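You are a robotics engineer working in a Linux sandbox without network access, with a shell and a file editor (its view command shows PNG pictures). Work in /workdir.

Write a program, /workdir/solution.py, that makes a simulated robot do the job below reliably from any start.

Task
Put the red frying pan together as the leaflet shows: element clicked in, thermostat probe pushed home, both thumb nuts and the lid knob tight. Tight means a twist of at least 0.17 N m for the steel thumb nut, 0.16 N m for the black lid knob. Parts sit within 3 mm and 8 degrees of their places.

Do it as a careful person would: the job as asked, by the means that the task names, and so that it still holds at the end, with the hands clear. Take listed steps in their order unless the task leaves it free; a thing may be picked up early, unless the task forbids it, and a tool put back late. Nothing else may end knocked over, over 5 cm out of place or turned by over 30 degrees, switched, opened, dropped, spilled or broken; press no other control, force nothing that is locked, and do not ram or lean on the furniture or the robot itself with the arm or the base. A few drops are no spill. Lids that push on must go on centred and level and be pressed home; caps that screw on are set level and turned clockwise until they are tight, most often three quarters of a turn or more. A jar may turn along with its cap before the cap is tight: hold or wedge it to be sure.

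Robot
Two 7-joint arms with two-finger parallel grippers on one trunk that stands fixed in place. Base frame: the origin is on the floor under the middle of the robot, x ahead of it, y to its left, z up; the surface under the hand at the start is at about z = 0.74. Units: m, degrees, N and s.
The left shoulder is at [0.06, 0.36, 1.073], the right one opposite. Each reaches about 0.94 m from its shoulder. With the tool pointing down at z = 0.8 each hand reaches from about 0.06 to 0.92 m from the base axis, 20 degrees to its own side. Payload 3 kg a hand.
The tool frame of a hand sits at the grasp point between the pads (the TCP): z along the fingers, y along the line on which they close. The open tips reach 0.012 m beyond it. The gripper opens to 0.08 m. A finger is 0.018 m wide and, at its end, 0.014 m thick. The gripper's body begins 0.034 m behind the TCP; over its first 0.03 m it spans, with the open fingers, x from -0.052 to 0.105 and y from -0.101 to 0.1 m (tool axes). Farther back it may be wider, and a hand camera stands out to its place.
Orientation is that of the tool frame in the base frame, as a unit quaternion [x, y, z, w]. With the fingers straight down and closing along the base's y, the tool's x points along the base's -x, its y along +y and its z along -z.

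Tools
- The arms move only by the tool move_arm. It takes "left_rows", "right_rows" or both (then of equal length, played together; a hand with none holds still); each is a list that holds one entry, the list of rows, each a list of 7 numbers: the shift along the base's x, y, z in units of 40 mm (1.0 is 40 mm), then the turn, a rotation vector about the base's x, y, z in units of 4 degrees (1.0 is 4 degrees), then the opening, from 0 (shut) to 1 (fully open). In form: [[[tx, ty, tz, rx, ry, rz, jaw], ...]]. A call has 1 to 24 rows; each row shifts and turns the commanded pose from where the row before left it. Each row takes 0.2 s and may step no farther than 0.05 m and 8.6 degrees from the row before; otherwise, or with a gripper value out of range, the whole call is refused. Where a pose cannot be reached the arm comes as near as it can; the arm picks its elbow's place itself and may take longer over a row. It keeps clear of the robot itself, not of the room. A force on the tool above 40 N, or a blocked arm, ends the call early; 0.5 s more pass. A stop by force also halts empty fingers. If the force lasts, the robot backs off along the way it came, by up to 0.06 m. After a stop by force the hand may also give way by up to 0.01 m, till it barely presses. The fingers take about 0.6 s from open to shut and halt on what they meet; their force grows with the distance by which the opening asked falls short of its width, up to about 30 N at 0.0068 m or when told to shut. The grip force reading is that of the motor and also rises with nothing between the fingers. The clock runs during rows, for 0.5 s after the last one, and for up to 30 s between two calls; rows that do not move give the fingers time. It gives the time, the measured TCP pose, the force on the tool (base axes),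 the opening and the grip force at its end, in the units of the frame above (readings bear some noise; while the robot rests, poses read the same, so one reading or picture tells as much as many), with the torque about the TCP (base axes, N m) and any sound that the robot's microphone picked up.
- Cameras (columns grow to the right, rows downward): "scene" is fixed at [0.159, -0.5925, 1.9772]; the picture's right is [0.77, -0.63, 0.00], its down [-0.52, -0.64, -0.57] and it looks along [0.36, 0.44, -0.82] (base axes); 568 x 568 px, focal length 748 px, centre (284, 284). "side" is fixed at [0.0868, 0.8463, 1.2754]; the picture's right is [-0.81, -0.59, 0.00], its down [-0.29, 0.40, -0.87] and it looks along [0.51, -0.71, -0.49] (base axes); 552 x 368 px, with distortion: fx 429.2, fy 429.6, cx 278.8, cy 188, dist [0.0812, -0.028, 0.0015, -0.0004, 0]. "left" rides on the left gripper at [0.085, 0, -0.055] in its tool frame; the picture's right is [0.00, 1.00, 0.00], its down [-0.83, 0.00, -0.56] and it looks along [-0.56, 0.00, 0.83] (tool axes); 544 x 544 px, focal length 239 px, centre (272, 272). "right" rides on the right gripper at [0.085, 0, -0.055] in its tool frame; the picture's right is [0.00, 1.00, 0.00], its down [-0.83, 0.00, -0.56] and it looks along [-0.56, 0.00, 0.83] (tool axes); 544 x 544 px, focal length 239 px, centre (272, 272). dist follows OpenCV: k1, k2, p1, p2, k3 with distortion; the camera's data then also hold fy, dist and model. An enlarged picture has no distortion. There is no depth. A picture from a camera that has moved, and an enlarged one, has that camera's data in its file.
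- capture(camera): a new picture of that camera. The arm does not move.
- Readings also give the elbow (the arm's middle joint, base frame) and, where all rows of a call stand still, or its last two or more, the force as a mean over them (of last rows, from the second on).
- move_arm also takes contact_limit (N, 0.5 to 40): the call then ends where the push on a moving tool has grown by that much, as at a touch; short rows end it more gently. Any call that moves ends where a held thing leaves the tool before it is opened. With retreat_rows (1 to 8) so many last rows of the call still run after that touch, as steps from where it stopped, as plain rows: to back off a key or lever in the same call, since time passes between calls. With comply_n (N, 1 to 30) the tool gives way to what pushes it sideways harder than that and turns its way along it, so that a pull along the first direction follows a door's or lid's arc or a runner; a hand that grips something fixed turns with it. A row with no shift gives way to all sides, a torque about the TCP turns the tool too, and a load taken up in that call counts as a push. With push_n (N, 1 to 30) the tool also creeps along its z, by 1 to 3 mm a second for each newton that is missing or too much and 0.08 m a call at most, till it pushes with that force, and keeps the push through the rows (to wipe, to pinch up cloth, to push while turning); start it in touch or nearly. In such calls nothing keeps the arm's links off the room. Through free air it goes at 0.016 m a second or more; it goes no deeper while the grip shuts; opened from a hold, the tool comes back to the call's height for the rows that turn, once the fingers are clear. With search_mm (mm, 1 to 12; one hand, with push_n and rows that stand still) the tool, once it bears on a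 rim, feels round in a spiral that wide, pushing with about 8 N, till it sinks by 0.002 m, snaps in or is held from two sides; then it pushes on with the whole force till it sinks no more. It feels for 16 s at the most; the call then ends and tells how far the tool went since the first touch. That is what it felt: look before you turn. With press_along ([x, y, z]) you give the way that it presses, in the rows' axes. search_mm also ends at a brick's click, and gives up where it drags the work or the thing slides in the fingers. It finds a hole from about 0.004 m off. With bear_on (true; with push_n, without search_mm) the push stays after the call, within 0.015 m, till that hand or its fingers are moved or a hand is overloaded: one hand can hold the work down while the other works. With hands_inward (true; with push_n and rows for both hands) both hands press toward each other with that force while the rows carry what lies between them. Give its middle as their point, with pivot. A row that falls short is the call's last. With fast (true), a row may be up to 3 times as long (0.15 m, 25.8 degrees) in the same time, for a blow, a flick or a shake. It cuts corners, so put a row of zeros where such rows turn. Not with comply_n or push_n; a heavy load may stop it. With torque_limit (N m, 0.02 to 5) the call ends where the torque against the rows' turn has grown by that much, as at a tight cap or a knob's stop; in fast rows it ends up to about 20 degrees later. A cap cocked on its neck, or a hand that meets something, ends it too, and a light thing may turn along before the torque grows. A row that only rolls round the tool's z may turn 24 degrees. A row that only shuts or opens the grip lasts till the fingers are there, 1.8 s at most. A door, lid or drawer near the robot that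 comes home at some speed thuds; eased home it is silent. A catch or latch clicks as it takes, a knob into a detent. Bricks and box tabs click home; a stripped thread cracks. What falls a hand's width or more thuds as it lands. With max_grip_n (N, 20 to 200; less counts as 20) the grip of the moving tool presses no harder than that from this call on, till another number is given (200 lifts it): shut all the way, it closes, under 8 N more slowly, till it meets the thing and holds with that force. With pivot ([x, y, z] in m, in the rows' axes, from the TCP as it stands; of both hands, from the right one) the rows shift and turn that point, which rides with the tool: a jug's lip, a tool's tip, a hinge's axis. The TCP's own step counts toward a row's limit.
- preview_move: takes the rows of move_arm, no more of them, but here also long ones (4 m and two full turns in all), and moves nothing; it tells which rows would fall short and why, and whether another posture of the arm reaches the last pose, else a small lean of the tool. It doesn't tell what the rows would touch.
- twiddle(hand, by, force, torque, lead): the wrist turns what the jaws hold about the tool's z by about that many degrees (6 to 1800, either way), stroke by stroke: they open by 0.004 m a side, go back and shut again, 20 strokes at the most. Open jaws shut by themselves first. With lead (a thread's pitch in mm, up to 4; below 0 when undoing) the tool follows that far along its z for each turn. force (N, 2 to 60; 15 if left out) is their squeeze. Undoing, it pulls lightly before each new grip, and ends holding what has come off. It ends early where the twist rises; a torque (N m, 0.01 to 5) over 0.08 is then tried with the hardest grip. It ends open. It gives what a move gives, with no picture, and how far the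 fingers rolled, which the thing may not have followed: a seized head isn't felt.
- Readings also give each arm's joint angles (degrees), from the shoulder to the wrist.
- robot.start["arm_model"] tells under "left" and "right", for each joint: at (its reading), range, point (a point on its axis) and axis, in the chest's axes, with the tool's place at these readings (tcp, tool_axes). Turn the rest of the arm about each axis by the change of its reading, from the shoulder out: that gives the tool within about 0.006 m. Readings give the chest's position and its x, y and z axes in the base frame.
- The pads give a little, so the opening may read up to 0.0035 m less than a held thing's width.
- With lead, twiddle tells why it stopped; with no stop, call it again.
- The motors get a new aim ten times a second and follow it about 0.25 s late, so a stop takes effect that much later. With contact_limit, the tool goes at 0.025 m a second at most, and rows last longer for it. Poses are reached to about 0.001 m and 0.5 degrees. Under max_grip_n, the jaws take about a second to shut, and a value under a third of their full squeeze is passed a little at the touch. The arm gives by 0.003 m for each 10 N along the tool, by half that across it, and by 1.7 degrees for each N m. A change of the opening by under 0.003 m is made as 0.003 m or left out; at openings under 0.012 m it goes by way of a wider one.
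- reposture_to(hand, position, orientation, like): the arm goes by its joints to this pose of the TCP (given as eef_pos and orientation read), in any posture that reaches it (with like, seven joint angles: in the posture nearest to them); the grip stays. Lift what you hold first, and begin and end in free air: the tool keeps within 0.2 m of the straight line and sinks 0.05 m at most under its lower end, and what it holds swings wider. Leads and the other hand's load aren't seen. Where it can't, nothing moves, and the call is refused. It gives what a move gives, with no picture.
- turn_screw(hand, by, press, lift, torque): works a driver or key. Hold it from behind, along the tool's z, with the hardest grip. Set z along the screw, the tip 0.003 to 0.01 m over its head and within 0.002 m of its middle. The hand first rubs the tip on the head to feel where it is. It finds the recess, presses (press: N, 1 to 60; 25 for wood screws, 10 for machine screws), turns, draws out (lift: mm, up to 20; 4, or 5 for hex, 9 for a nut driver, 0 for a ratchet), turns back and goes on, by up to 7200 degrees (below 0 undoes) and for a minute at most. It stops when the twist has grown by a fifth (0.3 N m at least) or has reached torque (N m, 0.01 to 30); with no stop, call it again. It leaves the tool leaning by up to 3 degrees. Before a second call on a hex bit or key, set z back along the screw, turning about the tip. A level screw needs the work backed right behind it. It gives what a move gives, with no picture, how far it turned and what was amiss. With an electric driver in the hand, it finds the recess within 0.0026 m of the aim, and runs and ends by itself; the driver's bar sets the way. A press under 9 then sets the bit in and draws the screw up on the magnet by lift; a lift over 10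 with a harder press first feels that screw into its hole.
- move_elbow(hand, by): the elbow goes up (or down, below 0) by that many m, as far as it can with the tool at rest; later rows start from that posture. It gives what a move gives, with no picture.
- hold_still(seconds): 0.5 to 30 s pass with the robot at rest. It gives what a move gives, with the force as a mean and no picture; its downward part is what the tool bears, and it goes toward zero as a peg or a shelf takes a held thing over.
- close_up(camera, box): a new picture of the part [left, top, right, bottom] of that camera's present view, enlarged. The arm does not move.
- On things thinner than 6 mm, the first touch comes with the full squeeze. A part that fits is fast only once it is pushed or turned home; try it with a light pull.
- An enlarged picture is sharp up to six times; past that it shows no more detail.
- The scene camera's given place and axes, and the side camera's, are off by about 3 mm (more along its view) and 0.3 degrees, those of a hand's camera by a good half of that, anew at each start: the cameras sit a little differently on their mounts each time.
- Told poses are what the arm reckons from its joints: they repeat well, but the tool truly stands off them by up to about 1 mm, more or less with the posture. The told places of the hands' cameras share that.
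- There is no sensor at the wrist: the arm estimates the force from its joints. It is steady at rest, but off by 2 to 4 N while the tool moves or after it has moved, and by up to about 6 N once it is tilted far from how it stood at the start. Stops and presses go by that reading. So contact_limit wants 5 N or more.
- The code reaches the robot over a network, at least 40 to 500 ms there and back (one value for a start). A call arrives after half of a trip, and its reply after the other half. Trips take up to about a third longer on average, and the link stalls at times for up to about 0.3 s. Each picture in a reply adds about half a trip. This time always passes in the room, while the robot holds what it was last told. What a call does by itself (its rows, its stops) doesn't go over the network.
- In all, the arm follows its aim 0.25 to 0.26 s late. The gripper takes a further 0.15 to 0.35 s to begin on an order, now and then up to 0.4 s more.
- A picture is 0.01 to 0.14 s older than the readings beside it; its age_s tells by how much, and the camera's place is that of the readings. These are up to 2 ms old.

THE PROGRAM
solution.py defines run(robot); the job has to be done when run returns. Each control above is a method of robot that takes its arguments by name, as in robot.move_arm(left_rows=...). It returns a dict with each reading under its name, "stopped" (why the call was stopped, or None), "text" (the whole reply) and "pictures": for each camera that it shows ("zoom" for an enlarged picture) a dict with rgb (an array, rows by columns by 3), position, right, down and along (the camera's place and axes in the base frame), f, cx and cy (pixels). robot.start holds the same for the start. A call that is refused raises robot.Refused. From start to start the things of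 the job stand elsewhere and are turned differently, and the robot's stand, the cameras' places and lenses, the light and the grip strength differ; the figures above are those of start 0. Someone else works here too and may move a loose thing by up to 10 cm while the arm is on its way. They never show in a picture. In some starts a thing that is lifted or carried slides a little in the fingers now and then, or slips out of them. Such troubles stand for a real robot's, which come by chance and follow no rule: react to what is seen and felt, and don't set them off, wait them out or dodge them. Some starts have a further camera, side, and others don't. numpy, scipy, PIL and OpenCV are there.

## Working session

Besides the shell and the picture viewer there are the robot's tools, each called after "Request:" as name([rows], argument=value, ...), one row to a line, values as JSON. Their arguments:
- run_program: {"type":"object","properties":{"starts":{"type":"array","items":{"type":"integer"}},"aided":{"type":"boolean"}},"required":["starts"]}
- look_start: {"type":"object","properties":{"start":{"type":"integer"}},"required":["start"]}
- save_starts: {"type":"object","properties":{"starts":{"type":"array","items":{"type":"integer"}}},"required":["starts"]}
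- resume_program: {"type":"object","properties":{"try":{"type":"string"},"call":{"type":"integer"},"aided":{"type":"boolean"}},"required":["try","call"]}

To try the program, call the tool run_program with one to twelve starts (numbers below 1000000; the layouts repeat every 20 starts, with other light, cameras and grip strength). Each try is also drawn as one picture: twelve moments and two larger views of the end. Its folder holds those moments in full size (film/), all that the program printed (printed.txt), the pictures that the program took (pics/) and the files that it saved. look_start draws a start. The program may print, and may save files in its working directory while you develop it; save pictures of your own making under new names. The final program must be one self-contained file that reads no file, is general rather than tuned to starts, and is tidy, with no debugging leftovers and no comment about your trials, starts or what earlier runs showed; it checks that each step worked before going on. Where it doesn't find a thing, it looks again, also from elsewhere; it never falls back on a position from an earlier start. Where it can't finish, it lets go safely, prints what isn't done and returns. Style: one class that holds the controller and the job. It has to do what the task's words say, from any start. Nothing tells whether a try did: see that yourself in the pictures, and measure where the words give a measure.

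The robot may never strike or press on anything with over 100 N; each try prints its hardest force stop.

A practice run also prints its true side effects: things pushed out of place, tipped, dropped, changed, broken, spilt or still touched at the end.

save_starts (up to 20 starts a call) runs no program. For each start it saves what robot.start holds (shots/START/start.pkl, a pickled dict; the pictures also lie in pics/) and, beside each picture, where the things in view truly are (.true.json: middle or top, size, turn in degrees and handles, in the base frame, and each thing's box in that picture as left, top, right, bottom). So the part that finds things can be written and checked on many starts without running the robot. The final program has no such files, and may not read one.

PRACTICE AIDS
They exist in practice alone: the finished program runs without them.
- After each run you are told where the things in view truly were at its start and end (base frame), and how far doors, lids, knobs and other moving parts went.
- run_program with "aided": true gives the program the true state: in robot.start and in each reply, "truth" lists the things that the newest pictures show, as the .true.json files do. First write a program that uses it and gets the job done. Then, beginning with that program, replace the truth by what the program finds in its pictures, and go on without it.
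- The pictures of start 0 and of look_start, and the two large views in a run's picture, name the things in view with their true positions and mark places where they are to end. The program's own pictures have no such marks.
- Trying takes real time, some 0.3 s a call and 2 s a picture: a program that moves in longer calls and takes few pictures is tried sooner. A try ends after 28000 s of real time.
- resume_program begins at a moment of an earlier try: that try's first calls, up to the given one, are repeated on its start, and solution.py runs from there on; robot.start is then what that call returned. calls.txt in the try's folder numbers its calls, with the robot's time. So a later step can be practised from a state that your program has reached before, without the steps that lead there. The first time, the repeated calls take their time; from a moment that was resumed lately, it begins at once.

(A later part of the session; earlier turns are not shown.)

```bash
cd /workdir; cp -r src /tmp/src_061; cp solution.py /tmp/solution_clean_061.py; cat src/a_head.py
```

```text
"""Puts the red frying pan together with two arms. Lengths are in mm, angles in degrees.

Each part is found in the hand cameras by its outline, measured again once it is in the
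fingers, set in place by touch and checked before the next step of the leaflet begins.
"""
from contextlib import suppress
from functools import lru_cache
from itertools import islice, product
from types import SimpleNamespace

import cv2
import numpy as np
from scipy.linalg import block_diag
from scipy.spatial import ConvexHull
from scipy.spatial.transform import Rotation

HANDS = ("left", "right")
SIDE = {"left": 1.0, "right": -1.0}
TABLE = 740.0
TRAY_FLOOR = 4.0
FINGERTIP = 12.0
FULL_OPENING = 80.0
UPPER_ARM, FOREARM = 327.0, 393.0
ARM_ERROR = 0.6
SHOULDER = {hand: np.array([60.0, 360.0 * SIDE[hand], 1073.0]) for hand in HANDS}


class Setback(Exception):
    """Something went amiss that a new look and another try may mend."""


# ---------------------------------------------------------------- geometry

def frame(x=0.0, y=0.0, z=0.0, yaw=0.0):
    """A level 4x4 pose."""
    pose = turned([0.0, 0.0, yaw])
    pose[:3, 3] = x, y, z
    return pose


def turned(rotation_vector):
    pose = np.eye(4)
    pose[:3, :3] = Rotation.from_rotvec(rotation_vector, degrees=True).as_matrix()
    return pose


def inverse(pose):
    return np.linalg.inv(pose)


def apply(pose, points):
    return np.asarray(points, float) @ pose[:3, :3].T + pose[:3, 3]


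def shifted(pose, shift):
    """The pose moved along the base axes."""
    return frame(*shift) @ pose


def raised(pose, rise):
    return shifted(pose, (0.0, 0.0, rise))


def rotation_between(start, end):
    return Rotation.from_matrix(end[:3, :3] @ start[:3, :3].T).as_rotvec(degrees=True)


def yaw_of(pose):
    """The turn about the vertical, read from the y axis so that a tool and a part agree."""
    return float(np.degrees(np.arctan2(-pose[0, 1], pose[1, 1])))


def tilt_of(pose):
    return float(np.degrees(np.arccos(np.clip(pose[2, 2], -1.0, 1.0))))


def tumbled(pose):
    return pose[2, 2] < 0.95


def corner_angle(first, second, opposite):
    """The angle between two sides of a triangle."""
    return float(np.degrees(np.arccos(np.clip((first ** 2 + second ** 2 - opposite ** 2) / (2 * first * second), -1, 1))))


def levelled(pose):
    return frame(*pose[:3, 3], yaw_of(pose))


def wrap(angle, period=360.0):
    return (angle + period / 2) % period - period / 2


def unit(vectors):
    return vectors / (np.linalg.norm(vectors, axis=-1, keepdims=True) + 1e-12)


def norm(vector):
    return float(np.linalg.norm(vector))


def cheapest(options, extra, patience=np.inf):
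    """Of (cost, option) pairs, the one that costs least with extra(option) added.

    extra is asked sparingly; after as many options as patience allows, the best so far will do.
    """
    best = np.inf, None
    for index, (cost, option) in enumerate(sorted(options, key=lambda entry: entry[0])):
        if cost >= best[0] or index > patience and best[0] < np.inf:
            break
        cost += extra(option)
        if cost < best[0]:
            best = cost, option
    return best


DOWN = turned([0.0, 180.0, 0.0])
CAMERA_MOUNT = frame(85.0, 0.0, -55.0) @ turned([0.0, -34.22, 0.0]) @ frame(yaw=90.0)
CAMERA_F, CAMERA_SIZE = 239.4, 544
PARKING = {hand: frame(330.0, 680.0 * SIDE[hand], 1120.0) @ DOWN for hand in HANDS}
SURVEY_PLACES = {"left": ((485.0, 350.0), (725.0, 350.0), (690.0, 90.0)),
                 "right": ((485.0, -200.0), (725.0, -200.0), (515.0, 60.0))}
SURVEY_SHIFTS = ((0.0, 0.0), (-70.0, 70.0), (-20.0, -80.0))


# ---------------------------------------------------------------- shapes of the parts
# An edge is a table of samples: place, direction, the change of colour across it from its left
# to its right (for a closed outline: from inside to outside), and the radius if it is a rod's flank.

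LIGHTER = np.ones(3) / np.sqrt(3.0)
DARKER = -LIGHTER
REDDER = np.array([1.0, -1.4, 0.4]) / np.sqrt(3.12)
ANY = np.zeros(3)


def line(start, end, change=ANY, spacing=1.5):
    start, end = np.array(start, float), np.array(end, float)
    count = max(3, int(norm(end - start) / spacing))
    places = start + ((np.arange(count) + 0.5) / count)[:, None] * (end - start)
    return np.hstack([places, np.tile(np.r_[unit(end - start), change, 0.0], (count, 1))])


def ring(radius, z, change=ANY, centre=(0.0, 0.0)):
    angles = np.linspace(0.0, 2 * np.pi, int(np.clip(4 * radius, 24, 200)), endpoint=False)
    cos, sin, zero = np.cos(angles), np.sin(angles), np.zeros(len(angles))
    return np.c_[centre[0] + radius * cos, centre[1] + radius * sin, zero + z,
                 -sin, cos, zero, np.tile(change, (len(angles), 1)), zero]


def rectangle(x0, x1, y0, y1, z, change=ANY, corner=0.7, spacing=1.5):
    return np.vstack([line((x0 + corner, y0, z), (x1 - corner, y0, z), change, spacing),
                      line((x1, y0 + corner, z), (x1, y1 - corner, z), change, spacing),
                      line((x1 - corner, y1, z), (x0 + corner, y1, z), change, spacing),
                      line((x0, y1 - corner, z), (x0, y0 + corner, z), change, spacing)])


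def rod(axis, radius):
    """Both flanks of a round rod along the given edge."""
    flank = np.c_[axis[:, :9], np.full(len(axis), radius)]
    return np.vstack([flank, flank * [1, 1, 1, -1, -1, -1, 1, 1, 1, 1]])


def moved(edges, pose):
    return np.c_[apply(pose, edges[:, :3]), edges[:, 3:6] @ pose[:3, :3].T, edges[:, 6:]]


def both_ends(edges):
    return np.vstack([edges, moved(edges, frame(yaw=180.0))])


def block(x0, x1, y0, y1, z0, z1, fillet=0.0):
    """The corners of a box, with rounded edges if asked."""
    corners = np.array([[x, y, z] for x in (x0 + fillet, x1 - fillet) for y in (y0 + fillet, y1 - fillet)
                        for z in (z0 + fillet, z1 - fillet)])
    if not fillet:
        return corners
    ball = unit(np.mgrid[-2:3, -2:3, -2:3].reshape(3, -1).T.astype(float))
    points = (corners[:, None] + fillet * ball).reshape(-1, 3)
    return points[ConvexHull(points).vertices]


def lathe(profile, centre=(0.0, 0.0)):
    """The corners of a turned body, from (radius, height) pairs."""
    angles = np.linspace(0.0, 2 * np.pi, 48, endpoint=False)
    return np.array([[centre[0] + radius * np.cos(angle), centre[1] + radius * np.sin(angle), z]
                     for radius, z in profile for angle in angles])


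def disc(inner, outer, z, centre=(0.0, 0.0)):
    points = patch(-outer, outer, -outer, outer, z)
    radii = np.hypot(points[:, 0], points[:, 1])
    return points[(radii >= inner) & (radii <= outer)] + [*centre, 0.0]


def patch(x0, x1, y0, y1, z):
    x, y = np.meshgrid(np.linspace(x0, x1, int((x1 - x0) / 1.5) + 2), np.linspace(y0, y1, int((y1 - y0) / 1.5) + 2))
    return np.c_[x.ravel(), y.ravel(), np.full(x.size, float(z))]


def mirrored(points):
    return np.vstack([points, points * [-1.0, 1.0, 1.0]])


def shape(edges, solids=(), screens=(), sketch=(), period=0.0, middle=(0.0, 0.0, 0.0), radius=20.0, grid=2.0,
          least=0.6, outline=LIGHTER, well=None, yaws=None):
    """What a thing looks like.

    edges are fixed on it; solids are convex bodies whose silhouettes count as edges, with the
    change of colour given by outline; screens only hide edges; well is a ring at the bottom of
    a round hollow, with the radius and height of the brim that hides part of it. sketch lists
    (channel, weight, samples) for the coarse search, which tries the given yaws or a whole
    period, the turn after which the thing looks the same (0: round). least is the share of the
    edges that a picture has to bear out.
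    """
    faces = [np.unique(ConvexHull(body).equations.round(4), axis=0) for body in (*solids, *screens)]
    if yaws is None:
        yaws = np.linspace(0.0, period, max(1, int(np.radians(period) * radius / (3.0 * grid))), endpoint=False)
    edges = np.vstack([np.zeros((0, 10)), *edges])
    balls = np.vstack([edges[:, [0, 1, 2, 9]], *(np.c_[body, np.zeros(len(body))] for body in solids)])
    return SimpleNamespace(edges=edges, solids=solids, faces=faces, balls=balls, sketch=sketch,
                           period=period, middle=np.array(middle, float), radius=radius, grid=grid, least=least,
                           outline=outline, well=well, yaws=yaws)


def attitudes(form):
    """Turns that cover the ways in which a thing may come to lie; only small things end on their side or back."""
    for tilt in np.arange(0.0, 181.0, 15.0) if form.radius < 60.0 else np.arange(0.0, 51.0, 7.0):
        for way in np.linspace(0.0, 360.0, 1 + int(24 * np.sin(np.radians(tilt))), endpoint=False):
            for yaw in np.arange(0.0, form.period or 1.0, 18.0):
                yield frame(yaw=way) @ turned([tilt, 0.0, 0.0]) @ frame(yaw=yaw - way)


def resting(form, attitude):
    """The pose in which a thing in this attitude touches the plane z = 0, with its middle over the origin."""
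    attitude = shifted(attitude, -attitude[:3, 3])
    upright, lowest = ((form.balls[:, :3] @ up - form.balls[:, 3]).min() for up in ((0.0, 0.0, 1.0), attitude[2, :3]))
    return frame(*-apply(attitude, form.middle)[:2], upright - lowest) @ attitude


def toppled(form, attitude):
    """The attitude into which a thing falls when it is let go in the given one: its middle sinks while it can."""
    tips = np.array([turned(4.0 * way) for way in np.vstack([np.zeros(3), ring(1.0, 0.0)[::2, :3]])])
    while True:
        heights = ((tips @ attitude)[:, 2, :3] @ (form.middle - form.balls[:, :3]).T + form.balls[:, 3]).max(axis=1)
        if heights.min() > heights[0] - 0.02:
            return attitude
        attitude = tips[heights.argmin()] @ attitude


def path(corners, z, change=ANY):
    return np.vstack([line((*start, z), (*end, z), change) for start, end in zip(corners, corners[1:])])


STUD_X = 112.0
LEAFLET_SLOPE = 0.364
SOCKET_EDGES = np.vstack([rectangle(-13.1, 13.1, -13.1, 13.1, 43), rectangle(-8.4, 8.4, -5.4, 5.4, 43, LIGHTER)])
STAND_WALL = lathe([(92, 24), (92, 65)])
TONGUE = block(-24, 24, -169, -86, 19, 25.7, 2.0)
PORT_BLOCK = block(-20, 20, -116.6, -86, 25.7, 55)
PAN_RIM = [ring(82.9, 45, LIGHTER), ring(86.0, 45, -REDDER)]
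PAN_FLOOR = ring(78.6, 4.2, DARKER), 82.9, 45
PAN_BODY = lathe([(81.5, 0.3), (86, 45)])
LUG_EDGES = path([(92, -13.7), (124.9, -13.7), (124.9, 13.7), (92, 13.7)], 25.7)
STUD_FLANKS = rod(line((STUD_X, 0, 30), (STUD_X, 0, 53)), 2.9)
HANDLE_LOOP = path([(19, -21), (32.7, -21), (38.4, -19.5), (42.5, -15.3), (44, -9.7),
                    (44, 9.7), (42.5, 15.3), (38.4, 19.5), (32.7, 21), (19, 21)], 7, LIGHTER)
HANDLE_BLOCK = block(-16, 16, -20, 20, 6, 24)
ELEMENT_BLOCK = block(-13, 13, -10, 10, 11, 22)
ELEMENT_RODS = [rod(ring(43.9, 16, LIGHTER), 3.6), both_ends(rod(line((15, 0, 16), (39, 0, 16), LIGHTER), 3.05))]
LID_HUB = lathe([(13.9, 23.7), (13.9, 39.4), (13.2, 40.1)])
KNOB_HEAD = lathe([(19, 14.2), (20, 15.2), (20, 24.1), (19.5, 25.8), (18.3, 27.0), (16.6, 27.5)])
PROBE_BODY = block(-21.8, 21.8, -25.9, 25.8, 0.9, 26, 4.5)
PROBE_DIAL = lathe([(16.9, 27), (16.9, 34.4)], (0.0, -1.1))

SHAPES = {
    "tray": shape([rectangle(-135, 135, -175, 175, 12, ANY, 18.0, 8.0)],
                  sketch=[("pale", 0.5, rectangle(-129, 129, -169, 169, 10, spacing=3.0)),
                          ("pale", -0.5, rectangle(-143, 143, -183, 183, 10, spacing=3.0))],
                  period=180.0, radius=225.0, grid=4.0, least=0.7),
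    "leaflet": shape([line((-210, 0, 0.5), (210, 0, 0.5), ANY, 6.0),
                      *[line((x, 0, 0), (x, 150 * LEAFLET_SLOPE, 150), ANY, 4.0) for x in (-210, 210)]],
                     sketch=[("pale", -0.3, patch(-200, 200, -20, -10, 0)), ("pale", 0.3, patch(-200, 200, 5, 9, 20)),
                             ("pale", 0.2, mirrored(patch(190, 204, 13, 17, 40))),
                             ("pale", -0.2, mirrored(patch(218, 232, 0, 4, 5)))],
                     period=360.0, radius=235.0, grid=5.0, least=0.3, yaws=np.arange(-135.0, -44.0, 3.0)),
    "stand": shape([], [STAND_WALL, TONGUE, PORT_BLOCK], (),
                   [("dark", 0.25, disc(76, 90, 62)), ("dark", -0.25, disc(108, 116, 45)),
                    ("dark", 0.25, patch(-20, 20, -165, -125, 26)),
                    ("dark", -0.25, mirrored(patch(30, 40, -165, -125, 26))),
                    ("dark", -0.15, rectangle(-11, 11, -10, 10, 43))],
                   360.0, (0, -35, 45), 135.0, 3.0, 0.52, well=(SOCKET_EDGES, 85.6, 65)),
    "socket": shape([SOCKET_EDGES], period=180.0, middle=(0, 0, 43), radius=22.0, least=0.7),
    "port": shape([path([(20, -94), (20, -116.6), (-20, -116.6), (-20, -94)], 55)], [TONGUE], [PORT_BLOCK, STAND_WALL],
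                  period=360.0, middle=(0, -130, 30), radius=55.0, least=0.55),
    "dish": shape([ring(66.0, 17), ring(62.9, 17), ring(19.5, 3)], well=(ring(57.2, 3), 62.9, 17),
                  sketch=[("edge", 0.4, ring(64, 17)), ("edge", 0.3, ring(57, 3)), ("edge", 0.3, ring(19.5, 3))],
                  middle=(0, 0, 10), radius=70.0),
    "element": shape([rectangle(-12.9, 12.9, -9.85, 9.85, 22), *ELEMENT_RODS], screens=[ELEMENT_BLOCK],
                     sketch=[("dark", 0.3, disc(42, 46, 16)), ("dark", -0.15, disc(52, 56, 16)),
                             ("dark", -0.15, disc(31, 36, 16)), ("dark", 0.2, mirrored(patch(17, 40, -1, 1, 16))),
                             ("dark", -0.2, patch(-10, 10, -8, 8, 22))],
                     period=180.0, middle=(0, 0, 16), radius=50.0, least=0.7),
    "pan": shape([*PAN_RIM, both_ends(LUG_EDGES), both_ends(STUD_FLANKS)], [PAN_BODY], outline=-REDDER, well=PAN_FLOOR,
                 sketch=[("red", 0.4, disc(83, 86, 45)), ("dark", 0.15, disc(70, 80, 45)),
                         ("red", -0.15, disc(70, 80, 45)), ("edge", 0.3, both_ends(LUG_EDGES))],
                 period=180.0, middle=(0, 0, 40), radius=130.0, grid=3.0),
    "rim": shape(PAN_RIM, middle=(0, 0, 45), radius=90.0),
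    "lug": shape([LUG_EDGES, STUD_FLANKS, ring(2.6, 55.6, centre=(STUD_X, 0))], screens=[PAN_BODY], period=360.0,
                 middle=(STUD_X, 0, 38), radius=26.0),
    "stud": shape([rod(line((0, 0, -10), (0, 0, -2), spacing=0.5), 2.9), ring(2.6, -0.4)], middle=(0, 0, -4)),
    "handle": shape([ring(3.8, 24, LIGHTER), rectangle(-16, 16, -20, 20, 24), rod(HANDLE_LOOP, 5.95)],
                    screens=[HANDLE_BLOCK],
                    sketch=[("dark", 0.25, patch(-13, 13, -17, 17, 24)), ("dark", 0.25, HANDLE_LOOP),
                            ("dark", -0.25, patch(25, 34, -10, 10, 7)),
                            ("dark", -0.25, rectangle(-25, 57, -34, 34, 10, corner=8.0))],
                    period=360.0, middle=(17, 0, 15), radius=42.0),
    "nut": shape([ring(11.6, 14), ring(3.3, 14, LIGHTER)],
                 sketch=[("light", 0.3, disc(6, 9.5, 14)), ("light", -0.3, disc(0, 2, 14)), ("edge", 0.7, ring(12, 14)),
                         ("warm", -0.15, disc(5, 10, 14)), ("warm", 0.15, disc(16, 20, 14))],
                 middle=(0, 0, 10), radius=16.0, grid=1.0, least=0.7),
    "lid": shape([ring(86.2, 10.5), ring(77.0, 10.5)], [LID_HUB], (),
                 [("edge", 0.25, ring(86, 10.5)), ("edge", 0.25, ring(77, 10.5)),
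                  ("dark", 0.25, disc(5, 12, 38)), ("dark", -0.25, disc(26, 40, 30))],
                 middle=(0, 0, 20), radius=90.0),
    "knob": shape([], [KNOB_HEAD, lathe([(11.9, 0), (11.9, 14)])], (),
                  [("dark", 0.5, disc(0, 18, 22)), ("dark", -0.5, disc(25, 29, 22))],
                  middle=(0, 0, 18), radius=25.0, least=0.7),
    "probe": shape([ring(16.9, 34.4, centre=(0.0, -1.1)), rod(line((0, 29, 14), (0, 47, 14), spacing=0.9), 4.0)],
                   [PROBE_BODY, PROBE_DIAL], (),
                   [("cold", 0.5, patch(-18, 18, -22, 22, 24)), ("cold", -0.5, rectangle(-29, 29, -33, 33, 15, corner=2.0)),
                    ("edge", 0.3, rectangle(-21.8, 21.8, -25.9, 25.9, 18, corner=4.0)),
                    ("edge", 0.2, np.vstack([line((x, 30, 14), (x, 46, 14)) for x in (-4.0, 4.0)]))],
                   360.0, (0, 0, 20), 48.0, least=0.55, outline=ANY),
    "tumbled element": shape(ELEMENT_RODS, [ELEMENT_BLOCK, block(-8, 8, -5, 5, 0, 11)], period=180.0, middle=(0, 0, 16),
                             radius=50.0, outline=ANY),
    "tumbled handle": shape([ring(3.8, 24), ring(3.8, 6), rod(HANDLE_LOOP, 5.95)],
                            [HANDLE_BLOCK, block(-16, 16, 14.5, 20, 0, 6), block(-16, 16, -20, -14.5, 0, 6)],
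                            period=360.0, middle=(17, 0, 15), radius=42.0),
    "tumbled nut": shape([ring(3.3, 14), ring(3.3, 0)], [lathe([(12, 0), (12, 14)])], middle=(0, 0, 7), radius=16.0,
                         grid=1.0, outline=ANY),
}
ALL_ROUND = {name: f"tumbled {name}" if f"tumbled {name}" in SHAPES else name for name in SHAPES}

# How far a shape may be off, along and about x, y and z.
LEVEL = (30.0, 30.0, 1.5, 0.1, 0.1, 30.0)
SETTLING = (30.0, 30.0, 4.0, 3.0, 3.0, 30.0)
TILTED = (30.0, 30.0, 15.0, 25.0, 25.0, 30.0)
LYING = (30.0, 30.0, 0.4, 5.0, 5.0, 30.0)
GRIPPED = (3.5, 0.5, 5.0, 1.0, 8.0, 1.5)
PINCHED = (3.5, 1.0, 5.0, 6.0, 8.0, 1.5)

# Seams of the finger pad on the tool's +y side at full opening; they locate the camera on its mount.
PAD_EDGES = np.vstack([line((8.6, 49.5, -5.0), (8.6, 49.5, 7.5), LIGHTER, 0.6),
                       line((-7.0, 48.3, -6.0), (7.0, 48.3, -6.0), LIGHTER, 0.6),
                       line((8.6, 47.0, 9.4), (8.6, 41.0, 9.4), LIGHTER, 0.6)])


# ---------------------------------------------------------------- the room that things and hands take up

def prism(x0, x1, y0, y1, top, corner=0.0, wall=np.inf):
    """An upright body with all the room below it: a rounded rectangle, hollow if it has a wall."""
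    return [(x0 + x1) / 2, (y0 + y1) / 2, (x1 - x0) / 2, (y1 - y0) / 2, top, corner, wall]


def drum(radius, top, wall=np.inf, x=0.0):
    return prism(x - radius, x + radius, -radius, radius, top, radius, wall)


BULK = {kind: np.array(prisms) for kind, prisms in {
    "tray": [prism(-135, 135, -175, 175, 12, 18, 6), prism(-135, 135, -175, 175, TRAY_FLOOR - 1.5, 18)],
    "leaflet": [prism(-220, 220, LEAFLET_SLOPE * z - 8, 193, z + 15) for z in range(0, 265, 15)],
    "stand": [drum(93, 65, 7.4), drum(86, 57, 12), drum(75, 30), prism(-13, 13, -13, 13, 43),
              prism(-24, 24, -169, -86, 26), prism(-20, 20, -118, -92, 55),
              prism(86, 97, -25, 25, 85), prism(-97, -86, -25, 25, 85)],
    "dish": [drum(66, 17, 6), drum(62, 3)],
    "element": [drum(47.5, 20, 7.5), prism(-44, 44, -3, 3, 19), prism(-13, 13, -10, 10, 22)],
    "pan": [drum(86, 45, 5), drum(82, 4), prism(84, 125, -14, 14, 26), prism(-125, -84, -14, 14, 26),
            drum(3, 56, x=STUD_X), drum(3, 56, x=-STUD_X)],
    "handle": [prism(-16, 16, -20, 20, 24), prism(10, 50, -27, 27, 13, 10)],
    "nut": [drum(12.5, 14)],
    "lid": [drum(86, 12), drum(70, 18), drum(45, 24), drum(14, 40), drum(3, 52)],
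    "knob": [drum(20, 28)],
    "probe": [prism(-22, 22, -26, 26, 26, 4), drum(17, 35), prism(-4, 4, 20, 49, 18)],
}.items()}
HEIGHT = {kind: bulk[:, 4].max() for kind, bulk in BULK.items()}
SPAN = {kind: np.hypot(*(np.abs(bulk[:, :2]) + bulk[:, 2:4]).T).max() for kind, bulk in BULK.items()}


def new_thing(kind, pose):
    """missed is set while the thing isn't where it was last seen."""
    return SimpleNamespace(kind=kind, pose=pose, missed=False)


def distance(kind, points):
    """From each point, given in the thing's own frame, to its bulk; below zero inside."""
    x, y, half_x, half_y, top, corner, wall = BULK[kind].T
    dx, dy = np.abs(points[..., 0:1] - x) - half_x + corner, np.abs(points[..., 1:2] - y) - half_y + corner
    aside = np.hypot(np.maximum(dx, 0.0), np.maximum(dy, 0.0)) + np.minimum(np.maximum(dx, dy), 0.0) - corner
    aside, above = np.maximum(aside, -aside - wall), points[..., 2:3] - top
    outside = np.hypot(np.maximum(aside, 0.0), np.maximum(above, 0.0))
    return (outside + np.minimum(np.maximum(aside, above), 0.0)).min(axis=-1)


def clearance(points, things, allowance=0.0):
    """The least distance from the points, less their allowance, to the things; 60 at the most."""
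    low, high, least = points.min(axis=0) - 60.0, points.max(axis=0) + 60.0, 60.0
    for thing in things:
        place, span = thing.pose[:3, 3], SPAN[thing.kind]
        if (place[:2] + span > low[:2]).all() and (place[:2] - span < high[:2]).all() \
                and place[2] + HEIGHT[thing.kind] > low[2]:
            local = apply(inverse(thing.pose), points)
            gaps = distance(thing.kind, local)
            least = min(least, ((np.maximum(gaps, -local[:, 2]) if tumbled(thing.pose) else gaps) - allowance).min())
    return least


def hides(thing, eye, points):
    """Which of the points the thing hides from the eye."""
    eye, points = apply(inverse(thing.pose), eye), apply(inverse(thing.pose), points)
    hidden = np.zeros(points.shape[:-1], bool)
    for z in np.linspace(0.0, HEIGHT[thing.kind], 8):
        share = (eye[2] - z) / np.maximum(eye[2] - points[..., 2:], 1e-6)
        hidden |= (share[..., 0] < 0.98) & (distance(thing.kind, eye + share * (points - eye)) < 1.5)
    return hidden


def covers(thing, eye, point):
    """Whether the thing stands at the point or in front of it; a tray doesn't count."""
    below = apply(inverse(thing.pose), point) * [1.0, 1.0, 0.0]
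    return thing.kind != "tray" and (distance(thing.kind, below) < 5.0 or hides(thing, eye, point))


def slab(x0, x1, y0, y1, z, spacing):
    xs, ys = (np.linspace(low, high, int((high - low) / spacing) + 2) for low, high in ((x0, x1), (y0, y1)))
    return np.array([[x, y, z] for x in xs for y in ys])


@lru_cache(maxsize=None)
def footprint(kind, margin=0.0):
    """Points that cover the underside of a thing and a margin around it."""
    span = SPAN[kind] + margin
    points = slab(-span, span, -span, span, 0.0, max(3.0, span / 18.0))
    return points[distance(kind, points) <= margin + 1.0]


@lru_cache(maxsize=None)
def envelope(kind):
    """Points below and above a thing that enclose it."""
    return np.vstack([footprint(kind), footprint(kind) + (0.0, 0.0, HEIGHT[kind])])


@lru_cache(maxsize=None)
def hand_points(opening):
    """The hand's underside and corners in the tool frame, with the distance that each point should keep."""
    fingers = np.vstack([slab(-9, 9, opening / 2, opening / 2 + 14 + max(0.0, -0.5 * z), z, 5.0)
                         for z in (FINGERTIP, 0.0, -12.0, -24.0)])
    body = np.vstack([slab(-31, 31, -101, 101, -34, 10.0), slab(-52, -38, -50, 50, -40, 10.0),
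                      slab(38, 110, -16, 16, -46, 9.0), slab(-52, 31, -101, 101, -95, 40.0),
                      slab(75, 110, -16, 16, -88, 40.0), slab(-55, 55, -105, 105, -150, 40.0),
                      slab(-60, 60, -60, 60, -210, 40.0), slab(-60, 60, -60, 60, -290, 40.0)])
    return (np.vstack([fingers, fingers * [1.0, -1.0, 1.0], body]),
            np.r_[np.full(2 * len(fingers), 0.5), np.full(len(body), 4.0)])


# ---------------------------------------------------------------- how the parts are held and where they go

def new_grip(pose, width, opening, cost=0.0):
    """pose is the tool's in the part's frame, width what the jaws read on the part, opening what they open to."""
    return SimpleNamespace(pose=pose, width=width, opening=opening, cost=cost)


def top_grips(width, opening, tips, yaws=(0.0,), y=0.0, cost=0.0):
    """Grips from above, upright or leaning, with the fingertips at the height tips."""
    grips = []
    for yaw, lean in product(yaws, (0.0, -14.0, 14.0, -26.0, 26.0, -38.0, 38.0)):
        z = tips + FINGERTIP * np.cos(np.radians(lean)) + 9.0 * abs(np.sin(np.radians(lean)))
        pose = frame(0.0, y, z, yaw) @ turned([0.0, lean, 0.0]) @ DOWN
        grips.append(new_grip(pose, width, opening, cost + abs(lean) / 10.0))
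    return grips


def releases(kind, grip):
    """The best ways to let go of a part so held, on or just over z = 0: cost, the tool's pose and the part's rest."""
    form, (points, allowance), found = SHAPES[ALL_ROUND[kind]], hand_points(grip.opening), []
    for lean, roll in product(range(-90, 40, 8), (0, -14, 14, -27, 27)):
        pose = resting(form, turned([roll, 0.0, 0.0]) @ turned([0.0, -lean, 0.0]) @ DOWN @ inverse(grip.pose))
        hover = max(0.0, 0.5 - (apply(pose @ grip.pose, points)[:, 2] - allowance).min())
        if hover < 10.0:
            found.append((tilt_of(pose) / 10.0 + (abs(lean) + abs(roll)) / 50.0 + hover / 18.0, raised(pose, hover)))
    ways = []
    for cost, pose in sorted(found, key=lambda entry: entry[0])[:4]:
        at_worst = turned(9.0 * unit(np.cross((0.0, 0.0, 1.0), pose[:3, 2]))) @ pose
        rest = resting(form, toppled(form, at_worst))
        ways.append(SimpleNamespace(cost=cost + tilt_of(rest) / 10.0, tool=pose @ grip.pose, rest=rest))
    return sorted(ways, key=lambda way: way.cost)


@lru_cache(maxsize=None)
def side_grips(kind):
    """Grips from all around each line on which the jaws can close on a tumbled part, with their releases."""
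    grips, backs = [], {0: 0.0, 6: 0.5, 17: 1.4} if SHAPES[kind].period else {0: 0.0, 9: 0.6, 13: 3.5}
    for (width, axis), angle, back, yaw in product(CLOSING_LINES.get(kind, ()), range(0, 360, 10), backs, (0, 180)):
        grip = new_grip(axis @ turned([0.0, angle, 0.0]) @ frame(z=back, yaw=yaw) @ DOWN, width, width + 15.0, backs[back])
        points, pinch = apply(grip.pose, hand_points(width + 3.0)[0]), apply(grip.pose, [0.0, 0.0, 4.0])
        if distance(kind, pinch) < 0.0 < pinch[2] and np.maximum(distance(kind, points), -points[:, 2]).min() > 0.0:
            grip.releases = releases(kind, grip)
            grips += [grip] * bool(grip.releases)
    return grips


def part(count, grips, lead_in, stations=(np.eye(4),), pegged=False, play=6.0):
    """count says how many there are.

    stations are the poses, from its seat, at which the hand holds it; it is let down to the first
    of them and may touch from lead_in above that on. A pegged part has to find a pin or a hole.
    A part that lies level at the height of its seat is in it if it is seen within play of it.
    """
    return SimpleNamespace(count=count, grips=grips, lead_in=lead_in, stations=stations, pegged=pegged, play=play)


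PARTS = {
    "pan": part(1, [new_grip(frame(yaw=-40 * way) @ frame(0, -83.2, 32) @ turned([6, 0, 0]) @ frame(yaw=90 - 90 * way) @ DOWN,
                         3.2, 14) for way in (1, -1)], 8, play=2.6),
    "lid": part(1, top_grips(27.5, 42, 26.0), 6),
    "dish": part(1, [new_grip(frame(0, 65.6, 20.5) @ turned([-19, 0, 0]) @ frame(z=back, yaw=yaw) @ DOWN, 3.2, 14, back)
                     for yaw in (0, 180) for back in (0, 3)], 30, [frame(0.0, -0.4, 13.0) @ turned([12, 0, 0])]),
    "element": part(1, top_grips(19.5, 36, 11.5), 10, pegged=True),
    "handle": part(2, top_grips(39.7, 54, 11.0, (0, 180)) + top_grips(31.7, 44, 14.5, (90, -90), cost=1.5), 30,
                   pegged=True),
    "knob": part(1, top_grips(38.0, 54, 13.0), 8, [frame(z=3.2)], pegged=True),
    "probe": part(1, top_grips(43.7, 58, 9.5, (90, -90), -5.0), 2, [frame(y=-29.0), frame()], play=2.6),
    "nut": part(2, top_grips(23.7, 32, 3.0) + top_grips(23.7, 32, 9.3, cost=1.2), 6, [frame(z=6.0)], pegged=True),
}
# The width between the jaws and a frame whose y axis is the line.
CLOSING_LINES = {
    "element": [(19.5, frame(z=16.0))],
    "handle": [(39.7, frame(z=14.0)), (23.7, frame(z=12.0) @ turned([90, 0, 0]))],
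    "knob": [(38.0, frame(z=20.0))],
    "probe": [(43.7, frame(0.0, -5.0, 14.0, 90.0)), (51.7, frame(z=14.0))],
    "nut": [(23.7, frame(z=7.0))],
}
NUT_REVERSED = frame(z=HEIGHT["nut"]) @ DOWN
SCREWS = ("nut", "knob")
PUSH_FITS = ("element", "probe")
PITCH = 1.0
TIGHT = 0.17
STROKE = 120.0
BEARING_DOWN = {"push_n": 22.0, "torque_limit": 0.45}
SWEEP = [frame(yaw=-angle) for angle in np.linspace(0.0, STROKE, 5)]
PORT_DEPTH = 21.7
# Where the probe's pin tries the port: to the side, and above its height on the tongue.
POKES = sorted(product((0.0, 1.3, -1.3, 2.6, -2.6), (0.6, 1.8, -0.5, 3.0)), key=lambda poke: np.hypot(poke[0], poke[1] - 0.8))
LEEWAY = 2.6
CONFIRMED = 0.52
LONGEST_DRAG = 45.0
AWKWARD = 10.0


def as_before(thing, pose):
    """A nut looks the same from both ends, so it is taken to lie the way up that it did."""
    return pose @ NUT_REVERSED if thing.kind == "nut" and pose[:3, 2] @ thing.pose[:3, 2] < 0.0 else pose


def step(name, kind, base, seat, *marks):
    """A step of the leaflet: the part goes to seat, given in the frame of the earlier part named base.

    The hand takes aim by the marks: (shape, name of the part that bears it, its pose on that part).
    """
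    return SimpleNamespace(name=name, kind=kind, base=base, seat=seat, marks=marks)


ENDS = {"first": frame(), "second": frame(yaw=180.0)}
STEPS = [
    step("dish", "dish", "stand", frame(z=30.0), ("socket", "stand", frame())),
    step("element", "element", "stand", frame(z=33.8), ("socket", "stand", frame())),
    step("pan", "pan", "stand", frame(z=58.0), ("element", "element", frame())),
    *[step(f"{end} handle", "handle", "pan", turn @ frame(STUD_X, 0.0, 20.5), ("lug", "pan", turn))
      for end, turn in ENDS.items()],
    *[step(f"{end} nut", "nut", "pan", turn @ frame(STUD_X, 0.0, 44.2), ("handle", f"{end} handle", frame()),
           ("stud", "pan", turn @ frame(STUD_X, 0.0, 56.0))) for end, turn in ENDS.items()],
    step("lid", "lid", "pan", frame(z=39.4), ("rim", "pan", frame())),
    step("knob", "knob", "lid", frame(z=39.6), ("lid", "lid", frame())),
    step("probe", "probe", "stand", frame(0.0, -143.7, 27.8), ("port", "stand", frame())),
]


def assembled(stand_pose):
    """The stand and the parts in their seats, by the name of their step."""
    whole = {"stand": new_thing("stand", stand_pose)}
    for each in STEPS:
        whole[each.name] = new_thing(each.kind, whole[each.base].pose @ each.seat)
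    return whole
```

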